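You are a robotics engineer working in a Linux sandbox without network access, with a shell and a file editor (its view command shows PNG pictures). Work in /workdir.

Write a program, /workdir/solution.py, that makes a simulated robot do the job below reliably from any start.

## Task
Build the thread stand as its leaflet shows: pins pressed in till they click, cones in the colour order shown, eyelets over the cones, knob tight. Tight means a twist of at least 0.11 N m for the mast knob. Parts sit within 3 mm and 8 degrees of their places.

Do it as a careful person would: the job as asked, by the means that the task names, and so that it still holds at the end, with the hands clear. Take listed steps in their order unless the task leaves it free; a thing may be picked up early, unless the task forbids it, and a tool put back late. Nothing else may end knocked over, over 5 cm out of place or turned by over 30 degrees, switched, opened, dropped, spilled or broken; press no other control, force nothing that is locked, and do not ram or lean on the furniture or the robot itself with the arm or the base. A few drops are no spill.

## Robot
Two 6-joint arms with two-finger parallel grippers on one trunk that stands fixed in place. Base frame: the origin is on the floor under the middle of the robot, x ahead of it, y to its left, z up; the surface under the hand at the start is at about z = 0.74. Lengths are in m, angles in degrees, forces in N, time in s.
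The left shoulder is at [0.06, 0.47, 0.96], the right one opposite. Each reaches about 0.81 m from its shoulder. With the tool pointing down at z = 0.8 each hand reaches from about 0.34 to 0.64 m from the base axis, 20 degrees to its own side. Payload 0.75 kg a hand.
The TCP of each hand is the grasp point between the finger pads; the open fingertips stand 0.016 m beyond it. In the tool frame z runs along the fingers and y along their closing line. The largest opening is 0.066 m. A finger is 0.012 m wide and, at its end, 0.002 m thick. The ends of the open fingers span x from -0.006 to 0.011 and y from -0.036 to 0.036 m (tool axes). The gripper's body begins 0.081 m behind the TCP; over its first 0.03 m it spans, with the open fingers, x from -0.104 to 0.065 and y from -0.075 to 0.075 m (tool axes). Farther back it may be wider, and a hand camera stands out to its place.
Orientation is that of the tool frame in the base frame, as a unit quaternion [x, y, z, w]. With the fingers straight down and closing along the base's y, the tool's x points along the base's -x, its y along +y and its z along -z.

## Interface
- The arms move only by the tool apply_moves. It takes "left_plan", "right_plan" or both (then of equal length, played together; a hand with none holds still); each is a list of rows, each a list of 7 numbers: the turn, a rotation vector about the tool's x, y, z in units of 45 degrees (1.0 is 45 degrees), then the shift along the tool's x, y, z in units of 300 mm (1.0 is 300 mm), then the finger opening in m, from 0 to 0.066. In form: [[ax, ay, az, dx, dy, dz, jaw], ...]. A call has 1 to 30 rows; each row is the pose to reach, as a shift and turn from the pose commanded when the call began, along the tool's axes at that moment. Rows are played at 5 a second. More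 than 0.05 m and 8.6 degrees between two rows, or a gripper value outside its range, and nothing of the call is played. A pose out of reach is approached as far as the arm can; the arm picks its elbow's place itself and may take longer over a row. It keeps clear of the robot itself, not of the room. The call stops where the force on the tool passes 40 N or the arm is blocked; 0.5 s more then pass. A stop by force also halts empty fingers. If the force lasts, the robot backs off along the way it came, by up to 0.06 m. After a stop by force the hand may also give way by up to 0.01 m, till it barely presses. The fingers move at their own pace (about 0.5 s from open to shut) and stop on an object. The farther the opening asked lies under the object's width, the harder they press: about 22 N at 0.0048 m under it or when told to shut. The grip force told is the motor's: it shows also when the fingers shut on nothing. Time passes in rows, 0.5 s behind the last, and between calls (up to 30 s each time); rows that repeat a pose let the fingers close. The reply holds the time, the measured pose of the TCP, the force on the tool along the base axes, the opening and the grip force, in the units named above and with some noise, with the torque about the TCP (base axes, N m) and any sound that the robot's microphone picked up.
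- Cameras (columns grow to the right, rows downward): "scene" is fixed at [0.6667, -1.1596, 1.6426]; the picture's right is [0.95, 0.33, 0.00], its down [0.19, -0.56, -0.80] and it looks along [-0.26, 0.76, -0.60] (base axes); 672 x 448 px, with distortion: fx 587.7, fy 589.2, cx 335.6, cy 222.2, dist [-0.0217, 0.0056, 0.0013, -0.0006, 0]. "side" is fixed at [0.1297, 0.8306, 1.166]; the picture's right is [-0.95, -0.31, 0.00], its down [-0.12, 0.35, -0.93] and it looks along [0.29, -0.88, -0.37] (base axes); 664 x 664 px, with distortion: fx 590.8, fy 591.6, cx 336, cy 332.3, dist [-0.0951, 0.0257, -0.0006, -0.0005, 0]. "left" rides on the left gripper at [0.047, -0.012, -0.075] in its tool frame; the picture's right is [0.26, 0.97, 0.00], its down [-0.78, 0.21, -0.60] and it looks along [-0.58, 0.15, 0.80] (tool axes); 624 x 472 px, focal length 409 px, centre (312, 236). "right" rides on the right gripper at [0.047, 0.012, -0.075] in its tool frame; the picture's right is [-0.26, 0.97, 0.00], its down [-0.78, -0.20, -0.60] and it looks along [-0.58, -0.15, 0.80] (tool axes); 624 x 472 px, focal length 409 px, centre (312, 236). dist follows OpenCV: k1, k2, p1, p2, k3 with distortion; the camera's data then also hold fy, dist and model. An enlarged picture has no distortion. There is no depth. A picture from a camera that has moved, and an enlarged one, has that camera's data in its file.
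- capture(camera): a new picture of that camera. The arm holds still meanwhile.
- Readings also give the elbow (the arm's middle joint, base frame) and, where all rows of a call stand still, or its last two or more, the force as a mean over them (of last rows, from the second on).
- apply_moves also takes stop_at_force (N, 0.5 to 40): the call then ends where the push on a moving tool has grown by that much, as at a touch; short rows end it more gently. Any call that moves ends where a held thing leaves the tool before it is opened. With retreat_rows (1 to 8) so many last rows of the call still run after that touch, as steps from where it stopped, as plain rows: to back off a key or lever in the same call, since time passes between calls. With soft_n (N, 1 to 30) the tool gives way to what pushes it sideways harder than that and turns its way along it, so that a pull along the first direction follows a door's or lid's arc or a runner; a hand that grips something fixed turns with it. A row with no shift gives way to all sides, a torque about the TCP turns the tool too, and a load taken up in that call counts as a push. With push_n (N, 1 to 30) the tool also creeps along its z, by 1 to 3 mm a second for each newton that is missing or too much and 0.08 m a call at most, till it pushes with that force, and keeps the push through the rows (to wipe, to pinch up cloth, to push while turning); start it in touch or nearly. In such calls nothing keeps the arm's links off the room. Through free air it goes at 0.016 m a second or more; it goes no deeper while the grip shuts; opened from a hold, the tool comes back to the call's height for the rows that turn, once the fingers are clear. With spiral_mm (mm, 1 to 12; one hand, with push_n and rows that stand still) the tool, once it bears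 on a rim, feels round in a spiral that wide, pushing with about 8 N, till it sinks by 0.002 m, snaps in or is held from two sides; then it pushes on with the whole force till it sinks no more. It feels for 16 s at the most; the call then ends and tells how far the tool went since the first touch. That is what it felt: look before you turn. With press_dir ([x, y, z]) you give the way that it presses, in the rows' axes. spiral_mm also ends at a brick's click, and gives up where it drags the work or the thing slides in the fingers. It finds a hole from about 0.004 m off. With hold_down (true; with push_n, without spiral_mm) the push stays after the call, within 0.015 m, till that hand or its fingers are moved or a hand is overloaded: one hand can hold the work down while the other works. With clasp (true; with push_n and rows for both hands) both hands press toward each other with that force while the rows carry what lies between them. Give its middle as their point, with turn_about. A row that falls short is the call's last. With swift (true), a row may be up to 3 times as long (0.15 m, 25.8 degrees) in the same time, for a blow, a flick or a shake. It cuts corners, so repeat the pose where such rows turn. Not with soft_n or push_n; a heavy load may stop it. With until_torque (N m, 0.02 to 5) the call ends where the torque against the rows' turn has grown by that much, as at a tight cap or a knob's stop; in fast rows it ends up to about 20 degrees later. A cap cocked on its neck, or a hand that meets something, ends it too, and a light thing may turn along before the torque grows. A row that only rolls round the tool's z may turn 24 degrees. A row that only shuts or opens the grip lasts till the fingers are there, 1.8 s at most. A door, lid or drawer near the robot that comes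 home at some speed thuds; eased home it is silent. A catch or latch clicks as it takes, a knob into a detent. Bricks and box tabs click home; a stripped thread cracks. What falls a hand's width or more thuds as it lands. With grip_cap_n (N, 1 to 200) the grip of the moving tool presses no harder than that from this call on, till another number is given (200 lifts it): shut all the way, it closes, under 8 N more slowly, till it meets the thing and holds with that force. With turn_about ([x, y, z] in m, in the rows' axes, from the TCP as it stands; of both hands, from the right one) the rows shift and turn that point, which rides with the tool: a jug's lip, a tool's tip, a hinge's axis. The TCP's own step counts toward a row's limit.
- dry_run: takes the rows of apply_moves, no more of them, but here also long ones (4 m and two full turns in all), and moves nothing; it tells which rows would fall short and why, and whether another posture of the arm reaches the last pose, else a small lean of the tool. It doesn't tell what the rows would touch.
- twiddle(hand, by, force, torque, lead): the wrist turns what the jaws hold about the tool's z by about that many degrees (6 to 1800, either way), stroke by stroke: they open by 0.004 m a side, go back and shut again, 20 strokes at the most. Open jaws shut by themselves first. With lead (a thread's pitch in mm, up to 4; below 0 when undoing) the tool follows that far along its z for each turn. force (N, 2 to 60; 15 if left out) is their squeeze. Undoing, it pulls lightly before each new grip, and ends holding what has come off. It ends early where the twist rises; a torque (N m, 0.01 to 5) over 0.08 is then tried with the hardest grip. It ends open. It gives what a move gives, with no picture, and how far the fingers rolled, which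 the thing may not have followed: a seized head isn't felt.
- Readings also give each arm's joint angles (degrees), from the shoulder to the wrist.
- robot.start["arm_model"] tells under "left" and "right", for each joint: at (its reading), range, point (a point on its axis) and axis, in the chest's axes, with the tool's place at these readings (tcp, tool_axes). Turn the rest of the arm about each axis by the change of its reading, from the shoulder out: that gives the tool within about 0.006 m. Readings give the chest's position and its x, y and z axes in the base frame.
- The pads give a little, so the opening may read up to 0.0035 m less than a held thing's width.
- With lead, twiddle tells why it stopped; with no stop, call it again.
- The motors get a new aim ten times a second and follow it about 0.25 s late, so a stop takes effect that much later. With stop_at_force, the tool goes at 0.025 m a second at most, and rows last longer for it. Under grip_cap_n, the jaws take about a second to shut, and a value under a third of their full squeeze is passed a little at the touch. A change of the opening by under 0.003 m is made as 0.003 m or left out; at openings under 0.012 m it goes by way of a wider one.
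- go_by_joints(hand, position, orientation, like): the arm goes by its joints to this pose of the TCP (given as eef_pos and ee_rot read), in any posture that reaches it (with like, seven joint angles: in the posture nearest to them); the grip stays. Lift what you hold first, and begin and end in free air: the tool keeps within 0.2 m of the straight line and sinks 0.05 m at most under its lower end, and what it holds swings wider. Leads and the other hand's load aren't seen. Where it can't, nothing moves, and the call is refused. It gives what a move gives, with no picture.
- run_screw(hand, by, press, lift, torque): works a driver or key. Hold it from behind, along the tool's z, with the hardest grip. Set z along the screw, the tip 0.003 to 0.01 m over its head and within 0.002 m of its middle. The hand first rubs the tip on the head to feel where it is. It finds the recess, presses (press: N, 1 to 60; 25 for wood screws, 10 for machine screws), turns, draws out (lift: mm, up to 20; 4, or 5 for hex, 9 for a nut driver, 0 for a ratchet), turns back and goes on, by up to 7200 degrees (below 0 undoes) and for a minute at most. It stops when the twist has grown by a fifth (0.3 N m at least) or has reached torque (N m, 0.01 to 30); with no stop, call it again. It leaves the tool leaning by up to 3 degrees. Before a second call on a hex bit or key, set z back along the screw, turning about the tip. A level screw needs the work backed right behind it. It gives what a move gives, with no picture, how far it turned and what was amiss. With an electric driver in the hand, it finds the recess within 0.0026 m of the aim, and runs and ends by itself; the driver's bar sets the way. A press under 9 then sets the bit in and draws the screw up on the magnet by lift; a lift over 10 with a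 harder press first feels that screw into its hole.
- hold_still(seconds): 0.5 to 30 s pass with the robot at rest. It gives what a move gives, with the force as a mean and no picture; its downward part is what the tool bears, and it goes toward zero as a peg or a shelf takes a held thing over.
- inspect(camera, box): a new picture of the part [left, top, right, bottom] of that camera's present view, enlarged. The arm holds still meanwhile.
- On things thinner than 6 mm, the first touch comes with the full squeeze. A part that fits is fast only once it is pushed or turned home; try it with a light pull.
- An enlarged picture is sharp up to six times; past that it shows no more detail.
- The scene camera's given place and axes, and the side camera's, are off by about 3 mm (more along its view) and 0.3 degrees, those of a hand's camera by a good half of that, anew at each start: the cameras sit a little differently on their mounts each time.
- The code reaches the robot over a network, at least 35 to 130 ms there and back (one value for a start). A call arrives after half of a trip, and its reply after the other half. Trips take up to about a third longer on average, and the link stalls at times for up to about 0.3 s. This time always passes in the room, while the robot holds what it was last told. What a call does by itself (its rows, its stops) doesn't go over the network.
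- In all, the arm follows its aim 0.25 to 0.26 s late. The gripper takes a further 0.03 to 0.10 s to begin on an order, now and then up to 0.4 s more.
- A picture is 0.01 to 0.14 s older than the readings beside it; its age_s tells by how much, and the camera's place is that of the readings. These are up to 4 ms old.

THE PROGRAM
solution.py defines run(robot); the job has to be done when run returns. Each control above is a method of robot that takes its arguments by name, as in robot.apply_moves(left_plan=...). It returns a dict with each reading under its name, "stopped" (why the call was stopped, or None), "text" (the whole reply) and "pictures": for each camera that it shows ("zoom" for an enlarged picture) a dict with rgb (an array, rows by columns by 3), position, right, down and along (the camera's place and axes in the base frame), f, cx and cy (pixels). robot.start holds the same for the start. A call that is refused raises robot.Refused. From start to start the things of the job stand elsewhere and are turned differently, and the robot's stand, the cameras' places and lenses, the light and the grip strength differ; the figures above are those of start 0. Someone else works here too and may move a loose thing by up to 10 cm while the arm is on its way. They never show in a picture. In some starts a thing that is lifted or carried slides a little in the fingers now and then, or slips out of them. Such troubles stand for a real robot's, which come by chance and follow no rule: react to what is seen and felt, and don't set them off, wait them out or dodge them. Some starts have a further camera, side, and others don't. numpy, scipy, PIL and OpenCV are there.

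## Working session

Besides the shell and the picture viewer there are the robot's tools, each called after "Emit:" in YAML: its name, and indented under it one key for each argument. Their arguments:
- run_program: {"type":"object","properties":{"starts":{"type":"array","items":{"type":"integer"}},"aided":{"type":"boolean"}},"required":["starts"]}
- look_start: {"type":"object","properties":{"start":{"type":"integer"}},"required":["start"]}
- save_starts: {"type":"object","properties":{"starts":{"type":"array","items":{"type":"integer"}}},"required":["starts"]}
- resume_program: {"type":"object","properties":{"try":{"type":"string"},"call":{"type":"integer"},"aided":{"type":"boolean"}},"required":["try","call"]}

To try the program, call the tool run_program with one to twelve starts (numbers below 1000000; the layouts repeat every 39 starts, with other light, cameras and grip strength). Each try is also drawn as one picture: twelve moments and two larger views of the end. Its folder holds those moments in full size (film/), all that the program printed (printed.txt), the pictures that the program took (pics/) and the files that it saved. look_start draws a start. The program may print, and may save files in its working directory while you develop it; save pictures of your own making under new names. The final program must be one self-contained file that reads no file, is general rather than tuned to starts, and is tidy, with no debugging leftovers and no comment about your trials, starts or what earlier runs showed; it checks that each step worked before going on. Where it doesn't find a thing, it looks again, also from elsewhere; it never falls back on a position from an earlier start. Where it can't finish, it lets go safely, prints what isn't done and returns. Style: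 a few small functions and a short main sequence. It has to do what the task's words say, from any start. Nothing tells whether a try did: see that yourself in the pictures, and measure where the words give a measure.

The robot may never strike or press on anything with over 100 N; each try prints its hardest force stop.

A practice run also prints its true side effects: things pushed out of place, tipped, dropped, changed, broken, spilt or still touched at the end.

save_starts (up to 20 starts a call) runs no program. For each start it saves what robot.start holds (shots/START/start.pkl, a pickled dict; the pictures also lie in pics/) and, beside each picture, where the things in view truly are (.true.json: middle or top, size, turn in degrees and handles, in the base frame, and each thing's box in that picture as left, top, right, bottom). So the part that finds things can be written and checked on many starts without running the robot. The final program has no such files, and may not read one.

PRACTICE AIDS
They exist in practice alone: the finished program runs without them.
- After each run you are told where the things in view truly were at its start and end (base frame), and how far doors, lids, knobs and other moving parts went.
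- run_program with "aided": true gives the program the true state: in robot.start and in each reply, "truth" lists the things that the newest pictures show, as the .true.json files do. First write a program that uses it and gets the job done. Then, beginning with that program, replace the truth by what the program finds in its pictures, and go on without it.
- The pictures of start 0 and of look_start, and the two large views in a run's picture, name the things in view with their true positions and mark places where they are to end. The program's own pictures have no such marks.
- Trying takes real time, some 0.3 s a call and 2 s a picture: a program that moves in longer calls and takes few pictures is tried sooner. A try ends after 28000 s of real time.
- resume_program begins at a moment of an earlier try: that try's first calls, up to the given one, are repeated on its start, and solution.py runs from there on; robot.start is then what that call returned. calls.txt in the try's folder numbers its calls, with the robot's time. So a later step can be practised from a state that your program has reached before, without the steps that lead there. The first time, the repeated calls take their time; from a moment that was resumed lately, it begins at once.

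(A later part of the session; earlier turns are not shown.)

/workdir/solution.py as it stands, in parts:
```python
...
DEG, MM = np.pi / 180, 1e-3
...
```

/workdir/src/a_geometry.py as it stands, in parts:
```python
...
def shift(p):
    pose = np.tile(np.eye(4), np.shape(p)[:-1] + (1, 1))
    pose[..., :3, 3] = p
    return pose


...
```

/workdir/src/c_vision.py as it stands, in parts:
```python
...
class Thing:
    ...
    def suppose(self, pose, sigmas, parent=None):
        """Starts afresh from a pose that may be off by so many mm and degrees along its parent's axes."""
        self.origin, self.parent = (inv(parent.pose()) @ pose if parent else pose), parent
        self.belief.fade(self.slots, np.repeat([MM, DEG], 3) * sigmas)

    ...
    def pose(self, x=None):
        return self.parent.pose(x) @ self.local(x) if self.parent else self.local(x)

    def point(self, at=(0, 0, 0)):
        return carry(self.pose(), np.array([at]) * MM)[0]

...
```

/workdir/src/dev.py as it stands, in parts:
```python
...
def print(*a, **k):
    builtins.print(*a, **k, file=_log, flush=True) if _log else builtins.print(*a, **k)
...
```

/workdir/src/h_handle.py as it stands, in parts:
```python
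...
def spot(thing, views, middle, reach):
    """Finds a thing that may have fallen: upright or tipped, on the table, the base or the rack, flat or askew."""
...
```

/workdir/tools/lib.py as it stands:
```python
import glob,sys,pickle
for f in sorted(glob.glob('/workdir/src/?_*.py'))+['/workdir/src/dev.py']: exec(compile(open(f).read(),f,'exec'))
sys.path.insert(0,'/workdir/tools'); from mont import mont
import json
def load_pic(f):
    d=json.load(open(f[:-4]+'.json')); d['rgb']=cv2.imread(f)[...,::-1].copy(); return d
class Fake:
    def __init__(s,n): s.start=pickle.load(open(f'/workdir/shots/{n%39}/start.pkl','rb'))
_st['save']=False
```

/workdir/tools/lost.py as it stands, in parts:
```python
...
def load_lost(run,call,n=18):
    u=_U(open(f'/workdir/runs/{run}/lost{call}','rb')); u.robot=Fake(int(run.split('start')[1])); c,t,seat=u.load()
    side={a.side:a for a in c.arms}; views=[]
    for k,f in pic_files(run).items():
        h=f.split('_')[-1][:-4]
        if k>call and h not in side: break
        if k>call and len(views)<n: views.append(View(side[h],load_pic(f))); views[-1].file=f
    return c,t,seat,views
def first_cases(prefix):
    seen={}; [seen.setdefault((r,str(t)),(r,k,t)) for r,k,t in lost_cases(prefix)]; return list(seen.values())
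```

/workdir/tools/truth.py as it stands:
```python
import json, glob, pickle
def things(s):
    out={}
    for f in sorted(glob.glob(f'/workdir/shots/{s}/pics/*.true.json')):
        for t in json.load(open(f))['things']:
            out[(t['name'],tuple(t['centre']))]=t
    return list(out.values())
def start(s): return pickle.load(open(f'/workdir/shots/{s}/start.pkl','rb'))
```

```bash
cd /workdir; cat src/h_handle.py
```

```text
# ---------------------------------------------------------------- handling

IN_HAND, ON_TABLE = np.array([2, .3, 2, .7, 3, .7]), np.array([3, 3, .2, .1, .1, 2])
DRAGGED = np.array([1, 1, 0, 0, 0, .4])
WOBBLE = {MAST: (0, 0, 0, .2, .2, 1), BAR: (.2, .2, .1, .3, .3, 1.5)}


def moves(thing):
    """A small and a big move that a thing may have made unseen, in mm and degrees."""
    if thing.parent in thing.cell.arms:
        return IN_HAND, np.array([7, .5, 7, 1, 10, 1])
    if thing.shape in (BASE, RACK):
        return .5 * DRAGGED, 8 * DRAGGED
    return .4 * ON_TABLE, np.array([3, 3, 5, 2, 2, 6]) if thing.seat and thing.seat.depth else 3 * ON_TABLE


def locate(thing, views):
    """Fits a thing to pictures, allowing for a small move and for a big one; tells whether it showed."""
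    belief, outcomes, (small, big) = thing.belief, [], moves(thing)
    x, cov, weights = belief.x, belief.cov, np.sqrt([view.count(thing) + 1e-9 for view in views])
    for sigmas, order in [(small, 1), (big, 1), (big, -1)]:
        belief.x, belief.cov = x.copy(), cov.copy()
        for move in (sigmas, .3 * small):
            thing.loosen(move)
            shares = [measure(view, thing, .4) for view in views[::order]]
        share = np.average(shares[::order], weights=weights)
        outcomes.append((share - .12 * (sigmas is big), belief.x, belief.cov))
        LOCATE(thing, shares[::order], share)  # dev
        if share > .7:
            break
    merit, belief.x, belief.cov = max(outcomes, key=lambda outcome: outcome[0])
    return merit > .2


def look(arms, thing, point, half):
    """Measures a thing and all that lies round a point, in whole and in enlarged pictures."""
    LOOK(arms, thing, point, half)  # dev
    cell, views = thing.cell, [arm.snap() for arm in arms[::-1]]
    views += [view.enlarged(point, half) for view in views]
    for other in cell.parts:
        if other is thing or other.parent in cell.arms or other.distance(point) > half + .06:
            continue
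        if other.shape not in (BASE, RACK):
            other.loosen(np.multiply(WOBBLE.get(other.shape, 0), other.placed))
            for view in views:
                measure(view, other, .4)
        elif not locate(other, views) and sum(view.count(other) for view in views) > 200:
            raise Trouble(f'the {other.name} has moved')
    if not locate(thing, views):
        raise Trouble(f'the {thing.name} is not where it was thought to be')


def watch(arm, thing, point, across):
    """Brings a free arm to where its camera sees a point across the line of sight that an arm's camera has now."""
    cell, other, count, arm.jaw = arm.cell, arm.other, 1200, OPEN
    turn, tilt, distance, right, down = cell.random.uniform((-1, -.2, .15, -.14, -.4), (1, 1.1, .36, .14, .15), (count, 5)).T
    tools = pointing(0 * Z, heading(point - arm.shoulder) + turn, tilt)
    cameras, rays = tools @ arm.mount(), unit(np.c_[right, down, np.ones(count)])
    tools = shift(point - carry(cameras, (rays * distance[:, None])[:, None])[:, 0]) @ tools
    q = solve(arm.root(), tools)
    fine = reachable(q)
    fine[fine] = clearance(arm, q[fine]) > .04
    eyes, hand = (tools @ arm.mount())[fine, :3, 3], body(other, other.joints(), other.gap, loaded=False)
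    marks = point + np.concatenate([around(5) * .008 + Z * z for z in (.001, .012, .024)])
    crossed = unit(point - (across.pose() @ across.mount())[:3, 3])
    merits = [in_sight(cell, eye, marks, hand, [thing]).mean() ** 3 * (.15 + norm(np.cross(crossed, unit(point - eye))) ** 2)
              * (1 - .5 * unit(point - eye)[2] ** 2) / (.2 + norm(point - eye)) for eye in eyes]
    for k in np.argsort(merits)[:-4:-1]:
        with suppress(Trouble):
            go(arm, tools[fine][k])
            WATCH(arm, merits[k], eyes[k] - point)  # dev
            return True
    return False


def lower(arm, tool, slack):
    """Lowers the tool step by step till it's near a pose; gives how far above that it stops."""
    stalls, height = 0, (arm.pose() - tool)[2, 3]
    while stalls < 3 and height > slack:
        arm.slide(shift(max(height - .012, 0) * Z) @ tool, .1, push=-2.5 * stalls * Z, free=False)
        before, height = height, (arm.pose() - tool)[2, 3]
        stalls = stalls + 1 if height > before - 2 * MM else 0
        SHOW(arm, f'lower {height / MM:.1f}', tool)  # dev
    return height


def ease_out(arm, tool):
    """Draws a thing up step by step, with a wriggle where it sticks; tells whether the tool gets to a pose."""
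    stalls, depth = 0, (tool - arm.pose())[2, 3]
    while stalls < 4 and depth > 4 * MM:
        offsets = np.r_[stalls * MM * around(8), [0 * Z]] - max(depth - (.003 if stalls else .01), 0) * Z
        arm.follow((solve(arm.root(), shift(offsets) @ tool), .04 if stalls else .1), push=2 * stalls * Z, free=False)
        before, depth = depth, (tool - arm.pose())[2, 3]
        stalls = stalls + 1 if depth > before - 2 * MM else 0
        SHOW(arm, f'ease {depth / MM:.1f}', tool)  # dev
    return depth <= 4 * MM


def draw_out(arm, thing, hold):
    """Lifts a gripped thing free; puts it back if the rack or the base that it stood in comes along."""
    start, support, stood, free = arm.pose(), thing.parent, thing.local(), shift(lift(thing) * Z) @ arm.pose()
    wedges = thing.shape in (PIN, MAST) and thing.seat and thing.seat.depth
    thing.suppose(start @ inv(hold), IN_HAND, arm)
    lifted = ease_out(arm, free) if wedges else arm.slide(free, .35, free=False)
    if not lifted or wedges and (view := arm.snap()).count(support) > 60 and not locate(support, [view]):
        if lower(arm, start, 2 * MM) < 4 * MM:
            thing.suppose(support.pose() @ stood if support else start @ inv(hold), 1, support)
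        raise Trouble(f'the {thing.name} does not come free')
    thing.seat = None


def pick(arm, thing, grip):
    ways = HANDLING[thing.shape]
    hold = ways.turns[rate(arm, thing, thing.pose(), lift(thing), ways.grips[[grip]]).argmin()] @ ways.grips[grip]
    arm.jaw = opening(thing, .016)
    go(arm, thing.pose() @ hold @ shift(-.05 * Z))
    thing.loosen(ON_TABLE * (thing.pose()[2, 3] < TABLE + .003))
    look([arm], thing, (thing.pose() @ hold)[:3, 3], .03 + ways.width / 2)
    tool = thing.pose() @ hold
    arm.settle(shift(.012 * Z) @ tool, (1.5 * MM, 5 * MM), legs=[(arm.line(shift(.017 * Z) @ tool), .5)])
    if lower(arm, shift(-.5 * MM * Z) @ tool, 1.5 * MM) > 4.5 * MM:
        raise Trouble(f'the fingers do not get round the {thing.name}')
    SEE(thing.cell, 'before grip', tool[:3, 3])  # dev
    shut = arm.grip(0, grip_cap_n=ways.force)
    SHOW(arm, 'gripped')  # dev
    if not (shut and .7 * ways.width - MM < arm.gap < 1.1 * ways.width + 2 * MM):
        raise Trouble(f'the {thing.name} was missed')
    draw_out(arm, thing, ways.grips[grip])


def sight(arms, thing, seat, height):
    """Measures a held thing against its seat, from a second side if its own hand can't see it there; gives its offset."""
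    point, half = seat.pose(height)[:3, 3], .018 + HANDLING[thing.shape].width / 2
    look(arms, thing, point, half)
    if seat.lean and arms[1:] and watch(arms[1], thing, point, arms[1]):
        WHERE(thing, seat)  # dev
        view = arms[1].snap()
        for view, part in product([view, view.enlarged(point, half)], [seat.parent, thing]):
            measure(view, part, .4)
    WHERE(thing, seat)  # dev
    return (thing.pose() - seat.pose())[:3, 3]


def enter(arms, thing, seat, tool):
    """Sets a held thing just over its seat and lowers it, and again, a little aside, where it rests on a rim."""
    arm, height, foot, way = arms[0], seat.depth, thing.local()[:3, 3], seat.way
    for attempt in range(12):
        sight(arms, thing, seat, height + .006)
        hover, nudge = tool(height + .015, way[0][1]), shift(arm.cell.random.normal(0, .15 * MM * attempt, 3) * (X + Y))
        if (np.abs(hover - arm.pose())[:3] > [.08, .08, .08, .012]).any():
            arm.settle(hover, (4 * MM, 6 * MM), foot)
            continue
        path = [nudge @ tool(height + rise * MM, lean, offset) for rise, lean, offset in way]
        arm.settle(path[0], (seat.play, 3.5 * MM), foot)
        if path[1:]:
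            arm.follow((np.concatenate([arm.line(end, start) for start, end in pairwise(path)]), .06), free=False)
        SEE(thing.cell, 'over mouth', seat.pose(height)[:3, 3])  # dev
        if lower(arm, nudge @ tool(max(height - 8 * MM, seat.drop)), 2 * MM) < 6 * MM and not seat.depth:
            return
        offset = sight(arms, thing, seat, height)
        if seat.depth and offset[2] < max(height - 3.5 * MM, seat.drop + 3 * MM) and norm(offset[:2]) < seat.play + 1.5 * MM:
            height, way = seat.drop + lower(arm, tool(seat.drop), 2 * MM), STRAIGHT
            if height < max(seat.drop + 4 * MM, seat.depth - .022):
                return
            if height > seat.depth - 3.5 * MM:
                height, way = seat.depth, seat.way
        arm.slide(tool(height + .012, way[0][1]), .3)
    raise Trouble(f'the {thing.name} does not go in')


def press(arm, thing, tool):
    """Presses down harder and harder until the thing clicks, and once more."""
    for force in range(8, 40, 4):
        clicked = arm.clicked
        if not arm.slide(shift(min((arm.pose() - tool)[2, 3], 0) * Z) @ tool, .08, push=-force * Z, free=False) or clicked:
            break
        SHOW(arm, f'press {force}', tool)  # dev
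    arm.slide(shift(2 * MM * Z) @ arm.pose(), .08, free=False)
    if not arm.clicked:
        raise Trouble(f'the {thing.name} did not click')


def put(arm, thing, seat):
    def tool(height, lean=0, offset=0):
        return seat.approach(arm, height, lean, offset) @ turn @ inv(thing.local())

    ways = HANDLING[thing.shape]
    turn = ways.turns[rate_seat(arm, thing, seat, inv(thing.local())[None]).argmin()]
    go(arm, tool(seat.depth + .015, seat.lean))
    arms = [arm, arm.other] if seat.depth and watch(arm.other, thing, seat.pose(seat.depth)[:3, 3], arm) else [arm]
    thing.seat, arm.clicked = seat, False
    enter(arms, thing, seat, tool)
    if seat.clicks:
        press(arm, thing, tool(0))
    SEE(thing.cell, 'lowered', seat.pose()[:3, 3])  # dev
    thing.suppose(seat.pose(), (1, 1, 1.5, .5, .5, 1) if seat.depth else ON_TABLE, seat.parent)
    arm.grip(max(opening(thing, .006), arm.gap + .006))
    arm.slide(arm.pose() @ shift(-.05 * Z), .5)
    look(arms, thing, thing.point(np.minimum(1.4 * thing.shape.middle, 70) * Z), .018 + ways.width / 2)
    WHERE(thing, seat)  # dev


def take_stock(arm, variety=0):
    """Looks over an arm's half of the table, and follows the base and the rack if they have moved; gives the pictures."""
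    views = look_round(arm, variety)
    for block in (arm.cell.base, arm.cell.rack):
        showing = sorted(views, key=lambda view: -view.count(block))[:4]
        if sum(view.count(block) for view in showing) > 200 and not locate(block, showing):
            seek_block(block, views, block.pose(), .15)
    return views


def spot(thing, views, middle, reach):
    """Finds a thing that may have fallen: upright or tipped, on the table, the base or the rack, flat or askew."""
    cell, shape, poses = thing.cell, thing.shape, []
    for tilt, ground in product(HANDLING[shape].tilts, (TABLETOP, BASE, RACK)):
        found = sightings(cell, views, shape, middle, reach, tilt, ground)
        poses += [pose for pose in found if cell.room(carry(pose, shape.middle[None] * MM), thing) > 0][:3]
    slack = 4 + 70 * shape.span * (not shape.round)
    return any(adopt(thing, views, poses, (slack, slack, *sigmas, 8), .55) for sigmas in [(.3, .2, .2), (6, 8, 8)])


def find_again(thing, seat):
    """Looks from above for a thing that is not where it was thought to be: at its seat, then ever farther off."""
    cell, last, views = thing.cell, thing.point(), []
    thing.suppose(shift(-Z), 0)
    for variety, reach in [(0, .2), (1, .4), (1, .9)]:
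        for arm in sorted(cell.arms, key=lambda arm: norm(arm.shoulder - last)):
            views += take_stock(arm, variety)
            mated = [seat.pose(height) for height in np.arange(0, seat.depth, .012)]
            thing.seat = seat if adopt(thing, views, mated, (1, 1, 4, 2, 2, 1), .45, seat.parent) else None
            if thing.seat or spot(thing, views, last, reach):
                return
    raise Trouble(f'the {thing.name} is lost')


def get_clear(arm, thing):
    """Takes a hand straight out of a seat with what it holds, or back from what it has lost, and then up."""
    with suppress(Trouble):
        if arm.held and thing.seat and ease_out(arm, shift(lift(thing) * Z) @ arm.pose()):
            thing.seat = None
    if not arm.held:
        arm.grip(max(opening(thing, .016), arm.gap))
        arm.slide(arm.pose() @ shift(-.03 * Z), .5)
    for height in (.1, .05):
        with suppress(Trouble):
            return go(arm, shift(height * Z) @ arm.pose())


def recover(arm, thing, seat):
    """Gets clear after a mishap, and finds out where things are now."""
    get_clear(arm, thing)
    if arm.held:
        thing.loosen(moves(thing)[1])
        take_stock(arm.other)
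    else:
        park_both(arm)
        find_again(thing, thing.seat or seat)


def install(things, goal):
    """Brings one of these like things to a seat, by way of a relay if need be, and tries again after a mishap."""
    things = [thing for thing in things if not thing.placed]
    for _ in range(10):
        _, thing, arm, grip, seat = plan(things, goal)
        PLAN(_, thing, arm, grip, seat, goal)  # dev
        try:
            if thing.parent is not arm:
                pick(arm, thing, grip)
            put(arm, thing, seat)
            park_both(arm.other)
        except Trouble as trouble:
            print(f'Trying again: {trouble}.')
            MISHAP(arm, thing)  # dev
            recover(arm, thing, seat)
        if thing.seat is goal and (thing.pose() - goal.pose())[2, 3] < 3 * MM and (arm.clicked or not goal.clicks):
            if goal.depth:
                thing.placed = True
                thing.suppose(goal.pose(), (goal.play / MM / 4, goal.play / MM / 4, .1, .3, .3, 1), goal.parent)
            return
        things = [thing] if thing in things else things
    raise Trouble(f'the {things[0].name} is not in its place')
```

```bash
cd /workdir; cat src/i_job.py src/dev.py; cat exp/common.py exp/full.py exp/x2.py; cat tools/lost.py; cat /tmp/t22.py; cat build.py
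```

```text
# -------------------------------------------------------------------- knob

KNOB_HOLDS = np.array([pose for pose, _ in grips((4, 0, 8), (41, 48, 54))])
BAR_LEVEL, KNOB_LEVEL, THREAD = 200, 212, 6


def sweep(knob):
    """The arm, and its tool poses round the knob's axis, that give the longest clockwise stroke."""
    turns, sweeps = HANDLING[KNOB].turns, []
    for arm in knob.cell.arms:
        for hold, costs in zip(KNOB_HOLDS, rate(arm, knob, shift(knob.point()), .01, KNOB_HOLDS, skip=[knob])):
            for first in range(len(turns)):
                order = first - np.arange(len(turns))
                sweeps.append((arm, turns[order[:np.isfinite(costs[order]).argmin()][1:-2]] @ hold))
    return max(sweeps, key=lambda way: len(way[1]))


def swing_to(arm, knob, tools, first, half=.04):
    """Swings the open fingers round the knob to one of the tool poses, and measures the knob there."""
    now = norm(tools[:, :3, :3] - arm.pose()[:3, :3], axis=(1, 2)).argmin()
    way = np.linspace(now, first - 1, abs(now - first + 1) + 1).round().astype(int)
    q = solve(arm.root(), shift(knob.point()) @ tools)
    arm.follow((q[way], .9), (q[[first]], .1))
    knob.loosen((.2, .2, .4, .2, .2, 0))
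    look([arm], knob, knob.point(), half)


def wind(arm, knob, tools, squeeze, **limit):
    """Takes the knob at the first tool pose, turns it through the others and lets go; tells whether it resisted."""
    start = shift(knob.point()) @ tools[0]
    if norm((start - arm.pose())[:3, 3]) > 2 * MM:
        arm.settle(start, (1.2 * MM, 2 * MM))
    arm.grip(0, grip_cap_n=squeeze)
    SHOW(arm, 'wind from', start)  # dev
    axis = knob.point() + ((arm.pose() - start)[2, 3] - 1.5 * MM) * Z
    turned = arm.follow((solve(arm.root(), shift(axis) @ tools), .6 if limit else 1), free=False, **limit)
    SHOW(arm, f'wound {limit} h {(knob.local()[2, 3] / MM - KNOB_LEVEL):.1f} skew {skew(knob.cell) / DEG:.1f}', shift(axis) @ tools[-1])  # dev
    arm.grip(opening(knob, .016))
    return not turned


def skew(cell):
    return heading((inv(cell.base.pose()) @ cell.bar.pose())[:3, 0])


def screw_down(arm, knob, tools):
    """Runs the knob down with a light grip, then turns it with a hard one until it has resisted twice."""
    strokes, stops = 90 / (len(tools) - 2), 0
    for _ in range(int(.9 * THREAD * strokes)):
        swing_to(arm, knob, tools, 1)
        wind(arm, knob, tools[1:], 12)
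    for _ in range(int(THREAD * strokes)):
        swing_to(arm, knob, tools, 1)
        resisted = wind(arm, knob, tools[1:9] if stops else tools[1:], 200, until_torque=.19 if stops else .1)
        stops = (stops + 1) * resisted
        if stops > 1 and knob.local()[2, 3] < (KNOB_LEVEL + 3) * MM:
            return
    raise Trouble('the knob does not get tight')


def tighten(knob):
    """Screws the knob tight, then eases the bar, which it drags along, back over the cones."""
    arm, tools = sweep(knob)
    if len(tools) < 7:
        raise Trouble('no room to turn the knob')
    arm.jaw = opening(knob, .016)
    go(arm, shift(knob.point()) @ tools[0] @ shift(-.05 * Z))
    look([arm], knob, knob.point(), .04)
    arm.slide(shift(knob.point()) @ tools[0], .3)
    screw_down(arm, knob, tools)
    for _ in range(3):
        swing_to(arm, knob, tools, 4, .12)
        if abs(error := skew(knob.cell)) < 1.5 * DEG:
            break
        wind(arm, knob, spin(2, np.linspace(0, -.7 * error, 4)) @ tools[4], 5, until_torque=.05)
    print('SKEW', error / DEG, 'h', knob.local()[2, 3] / MM - KNOB_LEVEL)  # dev
    arm.slide(arm.pose() @ shift(-.05 * Z), .5)


# --------------------------------------------------------------------- job

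def read_colours(cell, views):
    """Sorts the cones from left to right, as in the leaflet's drawing of the stand from above."""
    rings = (np.outer(-74 - 34.5 * np.arange(4), Y)[:, None] + 38 * Z + 7 * np.roll(around(16), 1, 1)) * MM
    if np.isnan(inks := tones_on(views, cell.leaflet, rings)).any():
        raise Trouble('the colour order cannot be read')
    cell.cones = max(permutations(cell.cones), key=lambda cones: (inks * [cone.shape.paint for cone in cones]).sum())
    print('Colour order:', ', '.join(cone.name for cone in cell.cones))


def steps(cell):
    """The leaflet's steps: the things to choose from, and the seat. What they would wall in is moved out first."""
    base, mast, order = cell.base, cell.mast, (1, 2, 0, 3)
    for thing in (cell.bobbin, cell.knob):
        if (np.abs(thing.point() - base.point((80, 0, 0)))[:2] < (.12, .22)).all() and (way := aside(thing)):
            yield [thing], way.seat
    for y in ROW:
        yield cell.pins, Seat(base, (0, y, 3.6), 18.4, 7, 1.5, DRAWN_IN, clicks=True)
    pins = sorted(cell.pins, key=lambda pin: -pin.point()[1])
    for k in order:
        yield cell.pads, Seat(pins[k], (0, 0, 18.4), 85, 45, 1)
    for k in order:
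        yield cell.holders, Seat(pins[k], (0, 0, 26.4), 77, 30, 1)
    yield [cell.bobbin], Seat(base, PEG, 18, 10, .5)
    yield [mast], Seat(base, SOCKET - 18 * Z, 18, 1, 1.5, CORNER_FIRST)
    for k in order:
        yield [cell.cones[k]], Seat(pins[k], (0, 0, 26.4), 77, 3, 2)
    yield [cell.bar], Seat(mast, (0, 0, BAR_LEVEL), 24, 2, .5)
    yield [cell.knob], Seat(mast, (0, 0, KNOB_LEVEL + THREAD), THREAD, 1, .7)


def stand_clear(cell):
    """Sets down what a hand still holds and takes both hands away."""
    for arm in cell.arms:
        with suppress(Trouble, cell.robot.Refused):
            if arm.held and (way := aside(arm.held)):
                put(arm, way.thing, way.seat)
        with suppress(Trouble, cell.robot.Refused):
            arm.grip(max(arm.jaw, arm.gap + .01))
            park(arm)


def run(robot):
    cell = Cell(robot)
    try:
        read_colours(cell, survey(cell))
        for things, seat in steps(cell):
            install(things, seat)
        tighten(cell.knob)
        print('The thread stand is built.')
    except Exception as trouble:
        CRASH(trouble)  # dev
        left = [thing.name for thing in cell.loose if not thing.placed]
        print(f'Stopped: {trouble}. Not done:', ', '.join(left + ['tightening the knob']))
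    stand_clear(cell)
# development hooks (never part of the final file)
import pickle, os, time
np.set_printoptions(precision=3, suppress=True, linewidth=170)
_st = dict(n=0, last=None, lag=[], save=True, verbose=True)
def TRACE(view, uv, met, w): _st['last'] = (view, uv, met, w)
def NOTE(thing, share, change, after, least):
    last, _st['last'] = _st['last'], None
    if last is None or change is None:
        if _st['verbose']: print('   fit', thing.name, 'not in view')
        return
    view, uv, met, w = last; _st['n'] += 1
    if _st['verbose']: print(f"   fit {_st['n']} {view.arm.side[0]} {thing.name} share {share:.2f} n {len(uv)} w {norm(w):.1f} d {(change[:3]/MM).round(1)} {(change[3:]/DEG).round(1)} sd {(np.sqrt(np.diag(after))/np.repeat([MM,DEG],3)).round(2)}", '' if share >= least else 'FAIL')
    if _st['save']:
        im = view.rgb[..., ::-1].copy()
        for p, m in zip(uv, met): cv2.circle(im, (int(p[0]*16), int(p[1]*16)), 14, (0, 255, 0) if m > .5 else (0, 0, 255), -1, cv2.LINE_AA, 4)
        cv2.putText(im, f"{_st['n']} {thing.name} {share:.2f}", (4, 465), 0, .7, (0, 255, 255), 2)
        os.makedirs('fits', exist_ok=True); cv2.imwrite(f"fits/{_st['n']:03d}.jpg", im)
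def LAG(arm, wanted, ways, ok): pass
def SHOW(arm, tag='', goal=None):
    r = arm.reply; T = arm.pose()
    print(f"{r['time_s']:.1f} {arm.side[0]} {tag} p {(T[:3,3]/MM).round(1)}", '' if goal is None else f"err {((T-goal)[:3,3]/MM).round(1)} {(untwist(T@inv(goal))[3:]/DEG).round(1)}", 'F', arm.force, 'M', r[arm.side+'_moment'], 'gap', arm.gap, r[arm.side+'_finger_force'], r['stopped'] or '', {k: v for k, v in r.items() if not k.startswith(('left', 'right', 'chest')) and k not in ('text', 'pictures', 'truth', 'time_s', 'stopped')} or '')
def TRUTH(reply, name): return [t for t in reply.get('truth', []) if name in t['name']]
def FIXED(robot, cam, P, half):
    pic = robot.start['pictures'][cam] if cam in robot.start.get('pictures', {}) else robot.capture(camera=cam)['pictures'][cam]
    Q = carry(inv(camera_pose(pic)), np.array([P], float))[0]; u, v = Q[:2]/Q[2]*pic['f']+[pic['cx'], pic['cy']]
    H, W = pic['rgb'].shape[:2]; k = half*pic['f']/Q[2]
    return robot.inspect(camera=cam, box=[float(x) for x in (max(0, u-k*W/H), max(0, v-k), min(W, u+k*W/H), min(H, v+k))])
import builtins
_log = open('log.txt', 'w') if 'runs' in os.getcwd() else None
def print(*a, **k):
    builtins.print(*a, **k, file=_log, flush=True) if _log else builtins.print(*a, **k)
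def SIGHT(kept):
    if _st['verbose']: print('   sightings', [np.round(k, 3).tolist() for k in kept[:7]])
def ADOPT(thing, outcomes):
    if _st.get('adopt', True): print('   adopt', thing.name, [(round(float(o[0]), 2), ((o[1][:2, 3] + o[3][thing.slots][:2]) / MM).round().astype(int).tolist()) for o in outcomes[1:]])
def PLAN(cost, thing, arm, grip, seat, goal):
    _st['plan'] = cost; g = None if grip is None else HANDLING[thing.shape].grips[grip]
    if _st.get('plans', True): print(f"PLAN {thing.name} at {(thing.point()/MM).round()} {arm.side} cost {cost:.1f}", '' if g is None else f"tilt {np.arctan2(-g[2,0],-g[2,2])/DEG:.0f} off {g[1,3]/MM:.0f}", 'goal' if seat is goal else 'relay', (seat.local[:3,3]/MM).round())
def WATCH(arm, merit, d): print(f'   watch {arm.side} merit {merit:.2f} az {heading(d)/DEG:.0f} el {np.arcsin(unit(d)[2])/DEG:.0f} dist {norm(d):.2f}')
def WHERE(thing, seat):
    slots = np.union1d(thing.ancestry(), seat.parent.ancestry()); T, _, S = thing.belief.predict(lambda x: inv(seat.parent.pose(x) @ seat.local) @ thing.pose(x), slots)
    R = T[:3, :3]; print('   where', thing.name, (T[:3, 3]/MM).round(1), 'lean', (T[:2, 2]/DEG).round(1), 'yaw', round(heading(T[:3, 0])/DEG, 1), 'sd', (np.sqrt(np.diag(R@S[:3, :3]@R.T))/MM).round(2), 'own', (thing.belief.x[thing.slots]/np.repeat([MM, DEG], 3)).round(1))
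def SEE(cell, tag, P):
    if _st.get('see'):
        cam = 'side' if 'side' in _st.get('cams', ()) else 'scene'; r = FIXED(cell.robot, cam, P, .07); _st['n'] += 1
        im = r['pictures']['zoom']['rgb'][..., ::-1].copy(); cv2.putText(im, f"{_st['n']} {tag}", (4, 25), 0, .8, (0, 255, 255), 2); os.makedirs('see', exist_ok=True); cv2.imwrite(f"see/{_st['n']:03d}.jpg", im)
def MISHAP(arm, thing):
    SHOW(arm, 'MISHAP ' + thing.name); print('   believed', (thing.point()/MM).round(), 'text:', arm.reply['text'][:300].replace('\n', ' '))
    r = arm.robot.capture(camera='scene'); print('   truth', [(t['name'], t.get('centre'), t.get('size'), t.get('yaw')) for t in r.get('truth', []) if thing.name.split()[-1] in t['name']])
    _st['n'] += 1; os.makedirs('see', exist_ok=True); cv2.imwrite(f"see/{_st['n']:04d}_mishap.jpg", r['pictures']['scene']['rgb'][..., ::-1])
    if 'save_state' in globals(): save_state(arm.cell, f"mishap{_st['n']}")
def LOCATE(thing, shares, share):
    _st.setdefault('located', []).append((thing.name, share))
    if _st.get('locate', True): print('   locate', thing.name, np.round(shares, 2), 'own', (thing.belief.x[thing.slots]/np.repeat([MM, DEG], 3)).round(1))
def LOOK(arms, thing, point, half):
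    if _st.get('record') and 'dump' in globals():
        os.makedirs('looks', exist_ok=True); dump(thing.cell, f"looks/{_st['calls']}", (thing.cell, arms, thing, point, half)); print('   LOOK', _st['calls'], thing.name)
def CRASH(t):
    if type(t).__name__ == 'Done': raise t
    if not isinstance(t, Trouble):
        import traceback; print('Trying CRASH', traceback.format_exc())
class Counting:
    def __init__(s,robot,n=0): s._r=robot; _st['calls']=n
    def __getattr__(s,k):
        v=getattr(s._r,k)
        if not callable(v) or k=='Refused': return v
        def f(**kw): _st['calls']+=1; return v(**kw)
        return f
class _P(pickle.Pickler):
    def persistent_id(s,o):
        if isinstance(o,type) and o.__name__ in('Cell','Arm','Thing','Belief','View','Shape','Seat'): return ('class',o.__name__)
        if o is s.robot: return ('robot',)
        if isinstance(o,Shape):
            for k,v in list(globals().items())+list(CONES.items()):
                if v is o: return ('shape',k)
class _U(pickle.Unpickler):
    def persistent_load(s,p): return s.robot if p[0]=='robot' else CONES[p[1]] if p[1] in CONES else globals()[p[1]]
def save_state(c,name):
    with open(name+'.state','wb') as f: p=_P(f); p.robot=c.robot; p.dump((c,_st.get('calls')))
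    print('STATE',name,'call',_st.get('calls'))
def dump(c,name,what):
    with open(name,'wb') as f: p=_P(f); p.robot=c.robot; p.dump(what)
def load_state(robot,path,take=True):
    u=_U(open('/workdir/runs/'+path+'.state','rb')); u.robot=robot=Counting(robot); c,_st['calls']=u.load()
    for t in c.things: t.__dict__.setdefault('seat',None)
    if take:
        for a in c.arms: a.take(robot.start)
    return c
def gaze0(arm, P, dist, az, tilt, px=(0,-.3)):
    T = pointing(0*Z, az*DEG, tilt*DEG); C = T@arm.mount()
    return shift(np.array(P)-carry(C, unit(np.array([[*px,1.]]))*dist)[0])@T
def radial(arm,P): return heading(np.array(P)-arm.shoulder)/DEG
def zoom0(arm, P, half):
    Q = carry(inv(arm.pose()@arm.mount()), np.array([P]))[0]; u,v = Q[:2]/Q[2]*408.7+[312,236]; k=min(max(half*408.7/Q[2],40),235)
    u=np.clip(u,k*1.32,624-k*1.32); v=np.clip(v,k,472-k)
    return arm.snap([max(0,u-k*1.32),max(0,v-k),min(624,u+k*1.32),min(472,v+k)])
_run,_install,_survey,_Cell,_tighten,_steps=run,install,survey,Cell,tighten,steps
def go_on(robot,state=None,last=None,**st):
    """Runs the real main; with a state, from after that state's step on."""
    global install,survey,Cell,tighten,read_colours,steps
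    st={**dict(save=True,verbose=True,see=False,adopt=True,record=True),**st}
    class Done(Exception): pass
    def survey(c):
        _st.update(save=False,verbose=False,adopt=False); views=_survey(c); _st.update(st); return views
    def steps(c):
        if not state: c.step=0; save_state(c,'s0')
        for things,seat in _steps(c):
            on=[t for t in things if t.placed and t.parent is seat.parent and norm((t.local()-seat.local)[:3,3])<.01]
            if not on and not all(t.placed for t in things): yield things,seat
    def install(things,seat):
        c=things[0].cell; c.step+=1; print('STEP',c.step,things[0].name,f'cpu {time.process_time():.0f} wall {time.time()-t0:.0f}')
        try: _install(things,seat)
        except Trouble as t:
            print('Trying FAILED STEP',t)
            if things[0].name in('pin','mast','knob'): raise
            stand_clear(c)
        save_state(c,f's{c.step}')
        if c.step==last: raise Done
    def tighten(knob):
        print('STEP tighten',f'cpu {time.process_time():.0f} wall {time.time()-t0:.0f}'); _tighten(knob); print('STEP end',f'cpu {time.process_time():.0f} wall {time.time()-t0:.0f}')
    t0=time.time(); _st['cams']=list(robot.start.get('pictures',{}))
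    if state:
        c=load_state(robot,state); _st.update(st); Cell=lambda robot:c; survey=read_colours=lambda *a:None
    else: robot=Counting(robot)
    try: _run(robot)
    except Done: pass
def run(robot): go_on(robot)
START=int(os.getcwd().split('start')[-1]) if 'start' in os.getcwd() else 0
def let_fall(c,arm,thing,seat):
    """lets the held thing fall somewhere on the way to the seat"""
    turn=HANDLING[thing.shape].turns[rate_seat(arm,thing,seat,inv(thing.local())[None]).argmin()]
    legs=route(arm,solve(arm.root(),seat.approach(arm,seat.depth+.015,seat.lean)@turn@inv(thing.local())))
    path=in_rows(np.vstack([arm.reading]+[p-arm.error(p) for p,_ in legs]),1)[1:]; path=path-arm.sag(path); path=path[:30]; k=c.random.integers(1,len(path))
    steps=untwist(inv(chain(arm.read_root,arm.aim)[-1])@chain(arm.read_root,path[:k+3])[-1])
    rows=np.c_[steps[:,3:]/(45*DEG),steps[:,:3]/.3,np.where(np.arange(len(steps))<k-1,0,.03)]
    arm.aim=path[:k+3][-1].copy(); arm.jaw=.03; arm.take(c.robot.apply_moves(**{arm.side+'_plan':rows.tolist()}))
    if arm.reply['stopped']: arm.aim=arm.reading.copy()
    thing.suppose(thing.pose(),0); print('DROPPED row',k,'of',len(path))
def run(robot):
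    global put,find_again,plan
    _put,_find,todo=put,find_again,{1:1,3:1,5:1}
    def put(arm,thing,seat):
        c=thing.cell
        if todo.get(c.step):
            todo[c.step]-=1; c.random=np.random.default_rng(START*10+c.step); let_fall(c,arm,thing,seat); raise Trouble('dropped on purpose')
        _put(arm,thing,seat)
    def find_again(thing,seat):
        c=thing.cell; dump(c,f'lost{_st["calls"]}',(c,thing,seat)); print('LOST',_st['calls'],thing.name)
        _st.update(verbose=False)
        try: _find(thing,seat)
        finally:
            _st.update(verbose=True); r=c.robot.capture(camera='scene'); cv2.imwrite(f'see/found{_st["calls"]}.jpg',r['pictures']['scene']['rgb'][...,::-1])
            print('FOUND',(thing.point(thing.shape.middle)/MM).round(),'axis',thing.pose()[:3,2].round(2),[(t['centre'],t['yaw'],t['tilt']) for t in TRUTH(r,thing.name)])
    global _steps
    real=_steps
    def _steps(c): return [(t,s) for t,s in real(c) if t[0].shape in(PIN,MAST)]
    go_on(robot,last=5)
exec(open('/workdir/tools/off.py').read())
import ast
_st.update(verbose=False,locate=False,adopt=False,plans=False)
def lost_cases(prefix):
    out=[]
    for d in sorted(glob.glob(f'/workdir/runs/{prefix}*')):
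        call=None
        for l in open(d+'/log.txt'):
            if l.startswith('LOST'): call=int(l.split()[1])
            if l.startswith('FOUND'): out.append((d.split('/')[-1],call,ast.literal_eval(l[l.index('[(') if '[(' in l else l.rindex('[]'):])))
    return out
def load_lost(run,call,n=18):
    u=_U(open(f'/workdir/runs/{run}/lost{call}','rb')); u.robot=Fake(int(run.split('start')[1])); c,t,seat=u.load()
    side={a.side:a for a in c.arms}; views=[]
    for k,f in pic_files(run).items():
        h=f.split('_')[-1][:-4]
        if k>call and h not in side: break
        if k>call and len(views)<n: views.append(View(side[h],load_pic(f))); views[-1].file=f
    return c,t,seat,views
def first_cases(prefix):
    seen={}; [seen.setdefault((r,str(t)),(r,k,t)) for r,k,t in lost_cases(prefix)]; return list(seen.values())
exec(open('/workdir/tools/lost.py').read())
ims=[]
for run,call,truth in first_cases('050'):
    c,t,seat,views=load_lost(run,call,9); P=np.array(truth[0][0]); last=t.point(); t.suppose(shift(-Z),0); out=[]; t0=time.time()
    for v in views: v.other_hand=(np.zeros((1,3)),np.zeros(1))
    def SIGHT(k): global K; K=k
    for tilt,ground in product(HANDLING[t.shape].tilts,(TABLETOP,BASE,RACK)):
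        found=sightings(c,views,t.shape,last,.2,tilt,ground)
        out+=[(round(k[0],2),tilt,round(2000*ground.bulk[0,2]),round(norm(carry(p,t.shape.middle[None]*MM)[0]-P)/MM)) for k,p in zip(K,found) if c.room(carry(p,t.shape.middle[None]*MM),t)>0][:3]
    print(run,truth,[tuple(map(float,o)) for o in sorted(out)[::-1][:6]],round(time.time()-t0))
    v=max(views,key=lambda v:-norm(v.pixels(carry(inv(v.camera()),P[None]))[0]-[312,150])); ims.append(cv2.resize((v.streaks*200+55).clip(0).astype(np.uint8),None,fx=.6,fy=.6,interpolation=cv2.INTER_AREA))
cv2.imwrite('/tmp/m.png',np.vstack([np.hstack(ims[:4]),np.hstack(ims[4:8])]))
import sys, glob
final = sys.argv[1] == 'final'
text = ''.join(open(f).read() for f in sorted(glob.glob('/workdir/src/?_*.py')))
if final:
    text = ''.join(l for l in text.splitlines(True) if not l.rstrip().endswith('# dev'))
else:
    text += '\n\n' + open('/workdir/src/dev.py').read()
    for f in sys.argv[1:]:
        if f != 'dev': text += '\n\n' + open(f).read()
open('/workdir/solution.py', 'w').write(text)
compile(text, 'solution.py', 'exec'); print(len(text.splitlines()), 'lines')
```

```bash
cd /workdir; cat tools/off.py tools/sub.py; cat > /tmp/t23.py <<'E'
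exec(open('/workdir/tools/lost.py').read())
for run,call,truth in first_cases('050'):
    c,t,seat,views=load_lost(run,call,9); P=np.array(truth[0][0]); last=t.point(); t.suppose(shift(-Z),0); out=[]; t0=time.time()
    for v in views: v.other_hand=(np.zeros((1,3)),np.zeros(1))
    ok=spot(t,views,last,.2)
    print(run,truth,ok,(t.point(t.shape.middle)/MM).round(),t.pose()[:3,2].round(2),'err',round(norm(t.point(t.shape.middle)-P)/MM),round(time.time()-t0),flush=True)
E
python /tmp/t23.py
```

```text
exec(open('/workdir/tools/lib.py').read())
from truth import things as true_things
def offline(run):
    n=int(run.split('start')[-1]); c=Cell(Fake(n)); side={a.side:a for a in c.arms}; c.views=[]
    for f in sorted(glob.glob(f'/workdir/runs/{run}/pics/*.png')):
        h=f.split('_')[-1][:-4]
        if h in side and '/000_' not in f: c.views.append(View(side[h],load_pic(f)))
    for v in c.views: v.other_hand=(np.zeros((1,3)),np.zeros(1))
    c.more=c.views[18:]; c.views=c.views[:18]
    for a in c.arms: calibrate(a,[v for v in c.views if v.arm is a])
    [v.mask_fingers() for v in c.more]
    c.truth=true_things(n); return c
RUNS=[f'016_start{n}' for n in (0,1,3,5,11,12,20,22,23,37)]
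zone=lambda p:(p[:,0]>.15)&(p[:,0]<.82)&(abs(p[:,1])<.66)
def paint_of(views,t):
    pts=probes(t.shape,np.eye(4),np.random.default_rng(0)); out=[]
    for v in views:
        uv=v.pixels(carry(inv(v.camera())@t.pose(),pts)); ok=v.sample(v.clear,uv)>0
        if ok[:24].sum()>12 and ok[24:45].sum()>12:
            f=v.tones(uv); out.append(np.median(f[:24][ok[:24]],0)-np.median(f[24:45][ok[24:45]],0))
    return np.array(out)
def restore(run):
    c=offline(run); o,c.belief.x,c.belief.cov=pickle.load(open(f'/tmp/{run}.c','rb'))
    for t,(p,k) in zip(c.things,o): t.origin,t.parent=p,(None if k is None else c.things[k])
    c.rest.shape=SURROUNDINGS; c.rest.suppose(c.base.pose(),0)
    return c
def overlay(v,things):
    im=v.rgb[...,::-1].copy()
    for t in things:
        for p in v.edges(t,inv(v.camera())@t.pose())[1]: cv2.circle(im,(int(p[0]*16),int(p[1]*16)),10,(0,255,255),-1,cv2.LINE_AA,4)
    return im
def errors(c):
    A,B,N=[],[],[]
    for t in c.truth:
        if t['name'] in('mast','spool pin'): continue
        p=min(((k.point((-28.9,0,0)) if k is c.bar else k.point())[:2] for k in c.things if t['name'].split()[-1]==k.name.split()[-1]),key=lambda p:norm(p-t['centre'][:2])); A.append(p); B.append(t['centre'][:2]); N.append(t['name'].split()[-1][:3])
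    A,B=np.array(A)@[1,1j],np.array(B)@[1,1j]; ok=abs(A-B)<.05; a,b=A-A[ok].mean(),B-B[ok].mean(); r=(b*a.conj())[ok].sum(); r/=abs(r)
    return ' '.join(f'{n}{e:.1f}' for n,e in zip(N,abs(a*r-b)/MM))+f' | turn {np.angle(r)/DEG:.2f}'
RUNS17=[f'017_start{n}' for n in (2,3,4,6,7,8,9,23)]
def store(c,run): pickle.dump(([(t.origin,t.parent and c.things.index(t.parent)) for t in c.things],c.belief.x,c.belief.cov),open(f'/tmp/{run}.c','wb'))
exec(open('/workdir/exp/common.py').read())
def state(path): return load_state(Fake(int(path.split('/')[0].split('start')[1])),path,take=False)
def pic_files(run):
    """call number -> picture file"""
    calls=[int(l.split()[0]) for l in open(f'/workdir/runs/{run}/calls.txt') if l.split()[-1] in('capture','inspect')]
    files=sorted((f for f in glob.glob(f'/workdir/runs/{run}/pics/*.png') if '/000_' not in f),key=lambda f:int(f.split('/')[-1].split('_')[0]))
    return dict(zip(calls[-len(files):],files))
def sub(f,a,b,n=1):
    f='/workdir/'+f; s=open(f).read(); assert a in s,(f,a); open(f,'w').write(s.replace(a,b) if n==0 else s.replace(a,b,n))
050_start0 [([0.488, -0.094, 0.76], -40.0, 109)] True [481. -90. 759.] [-0.91 -0.28  0.3 ] err 8 10
050_start12 [([0.538, -0.033, 0.766], -1.0, 90)] True [654. -63. 744.] [0. 1. 0.] err 121 9
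050_start19 [([0.546, -0.047, 0.758], -32.0, 106)] True [553. -51. 758.] [-0.86 -0.42  0.29] err 9 10
050_start27 [([0.595, -0.109, 0.744], 154.0, 90)] True [366. 179. 780.] [-0.15  0.94  0.29] err 370 10
050_start3 [([0.543, 0.053, 0.766], 127.0, 90)] True [623. 124. 745.] [-0.01 -1.    0.  ] err 109 13
050_start30 [([0.528, -0.189, 0.825], -88.0, 0)] True [609. -89. 745.] [-0.01  1.    0.  ] err 152 11
050_start37 [([0.554, 0.024, 0.766], -37.0, 90)] True [654. 222. 749.] [0.   1.   0.02] err 222 19
050_start7 [([0.444, -0.079, 0.766], -84.0, 90)] True [317. 203. 744.] [ 0.13 -0.99  0.  ] err 310 12
```

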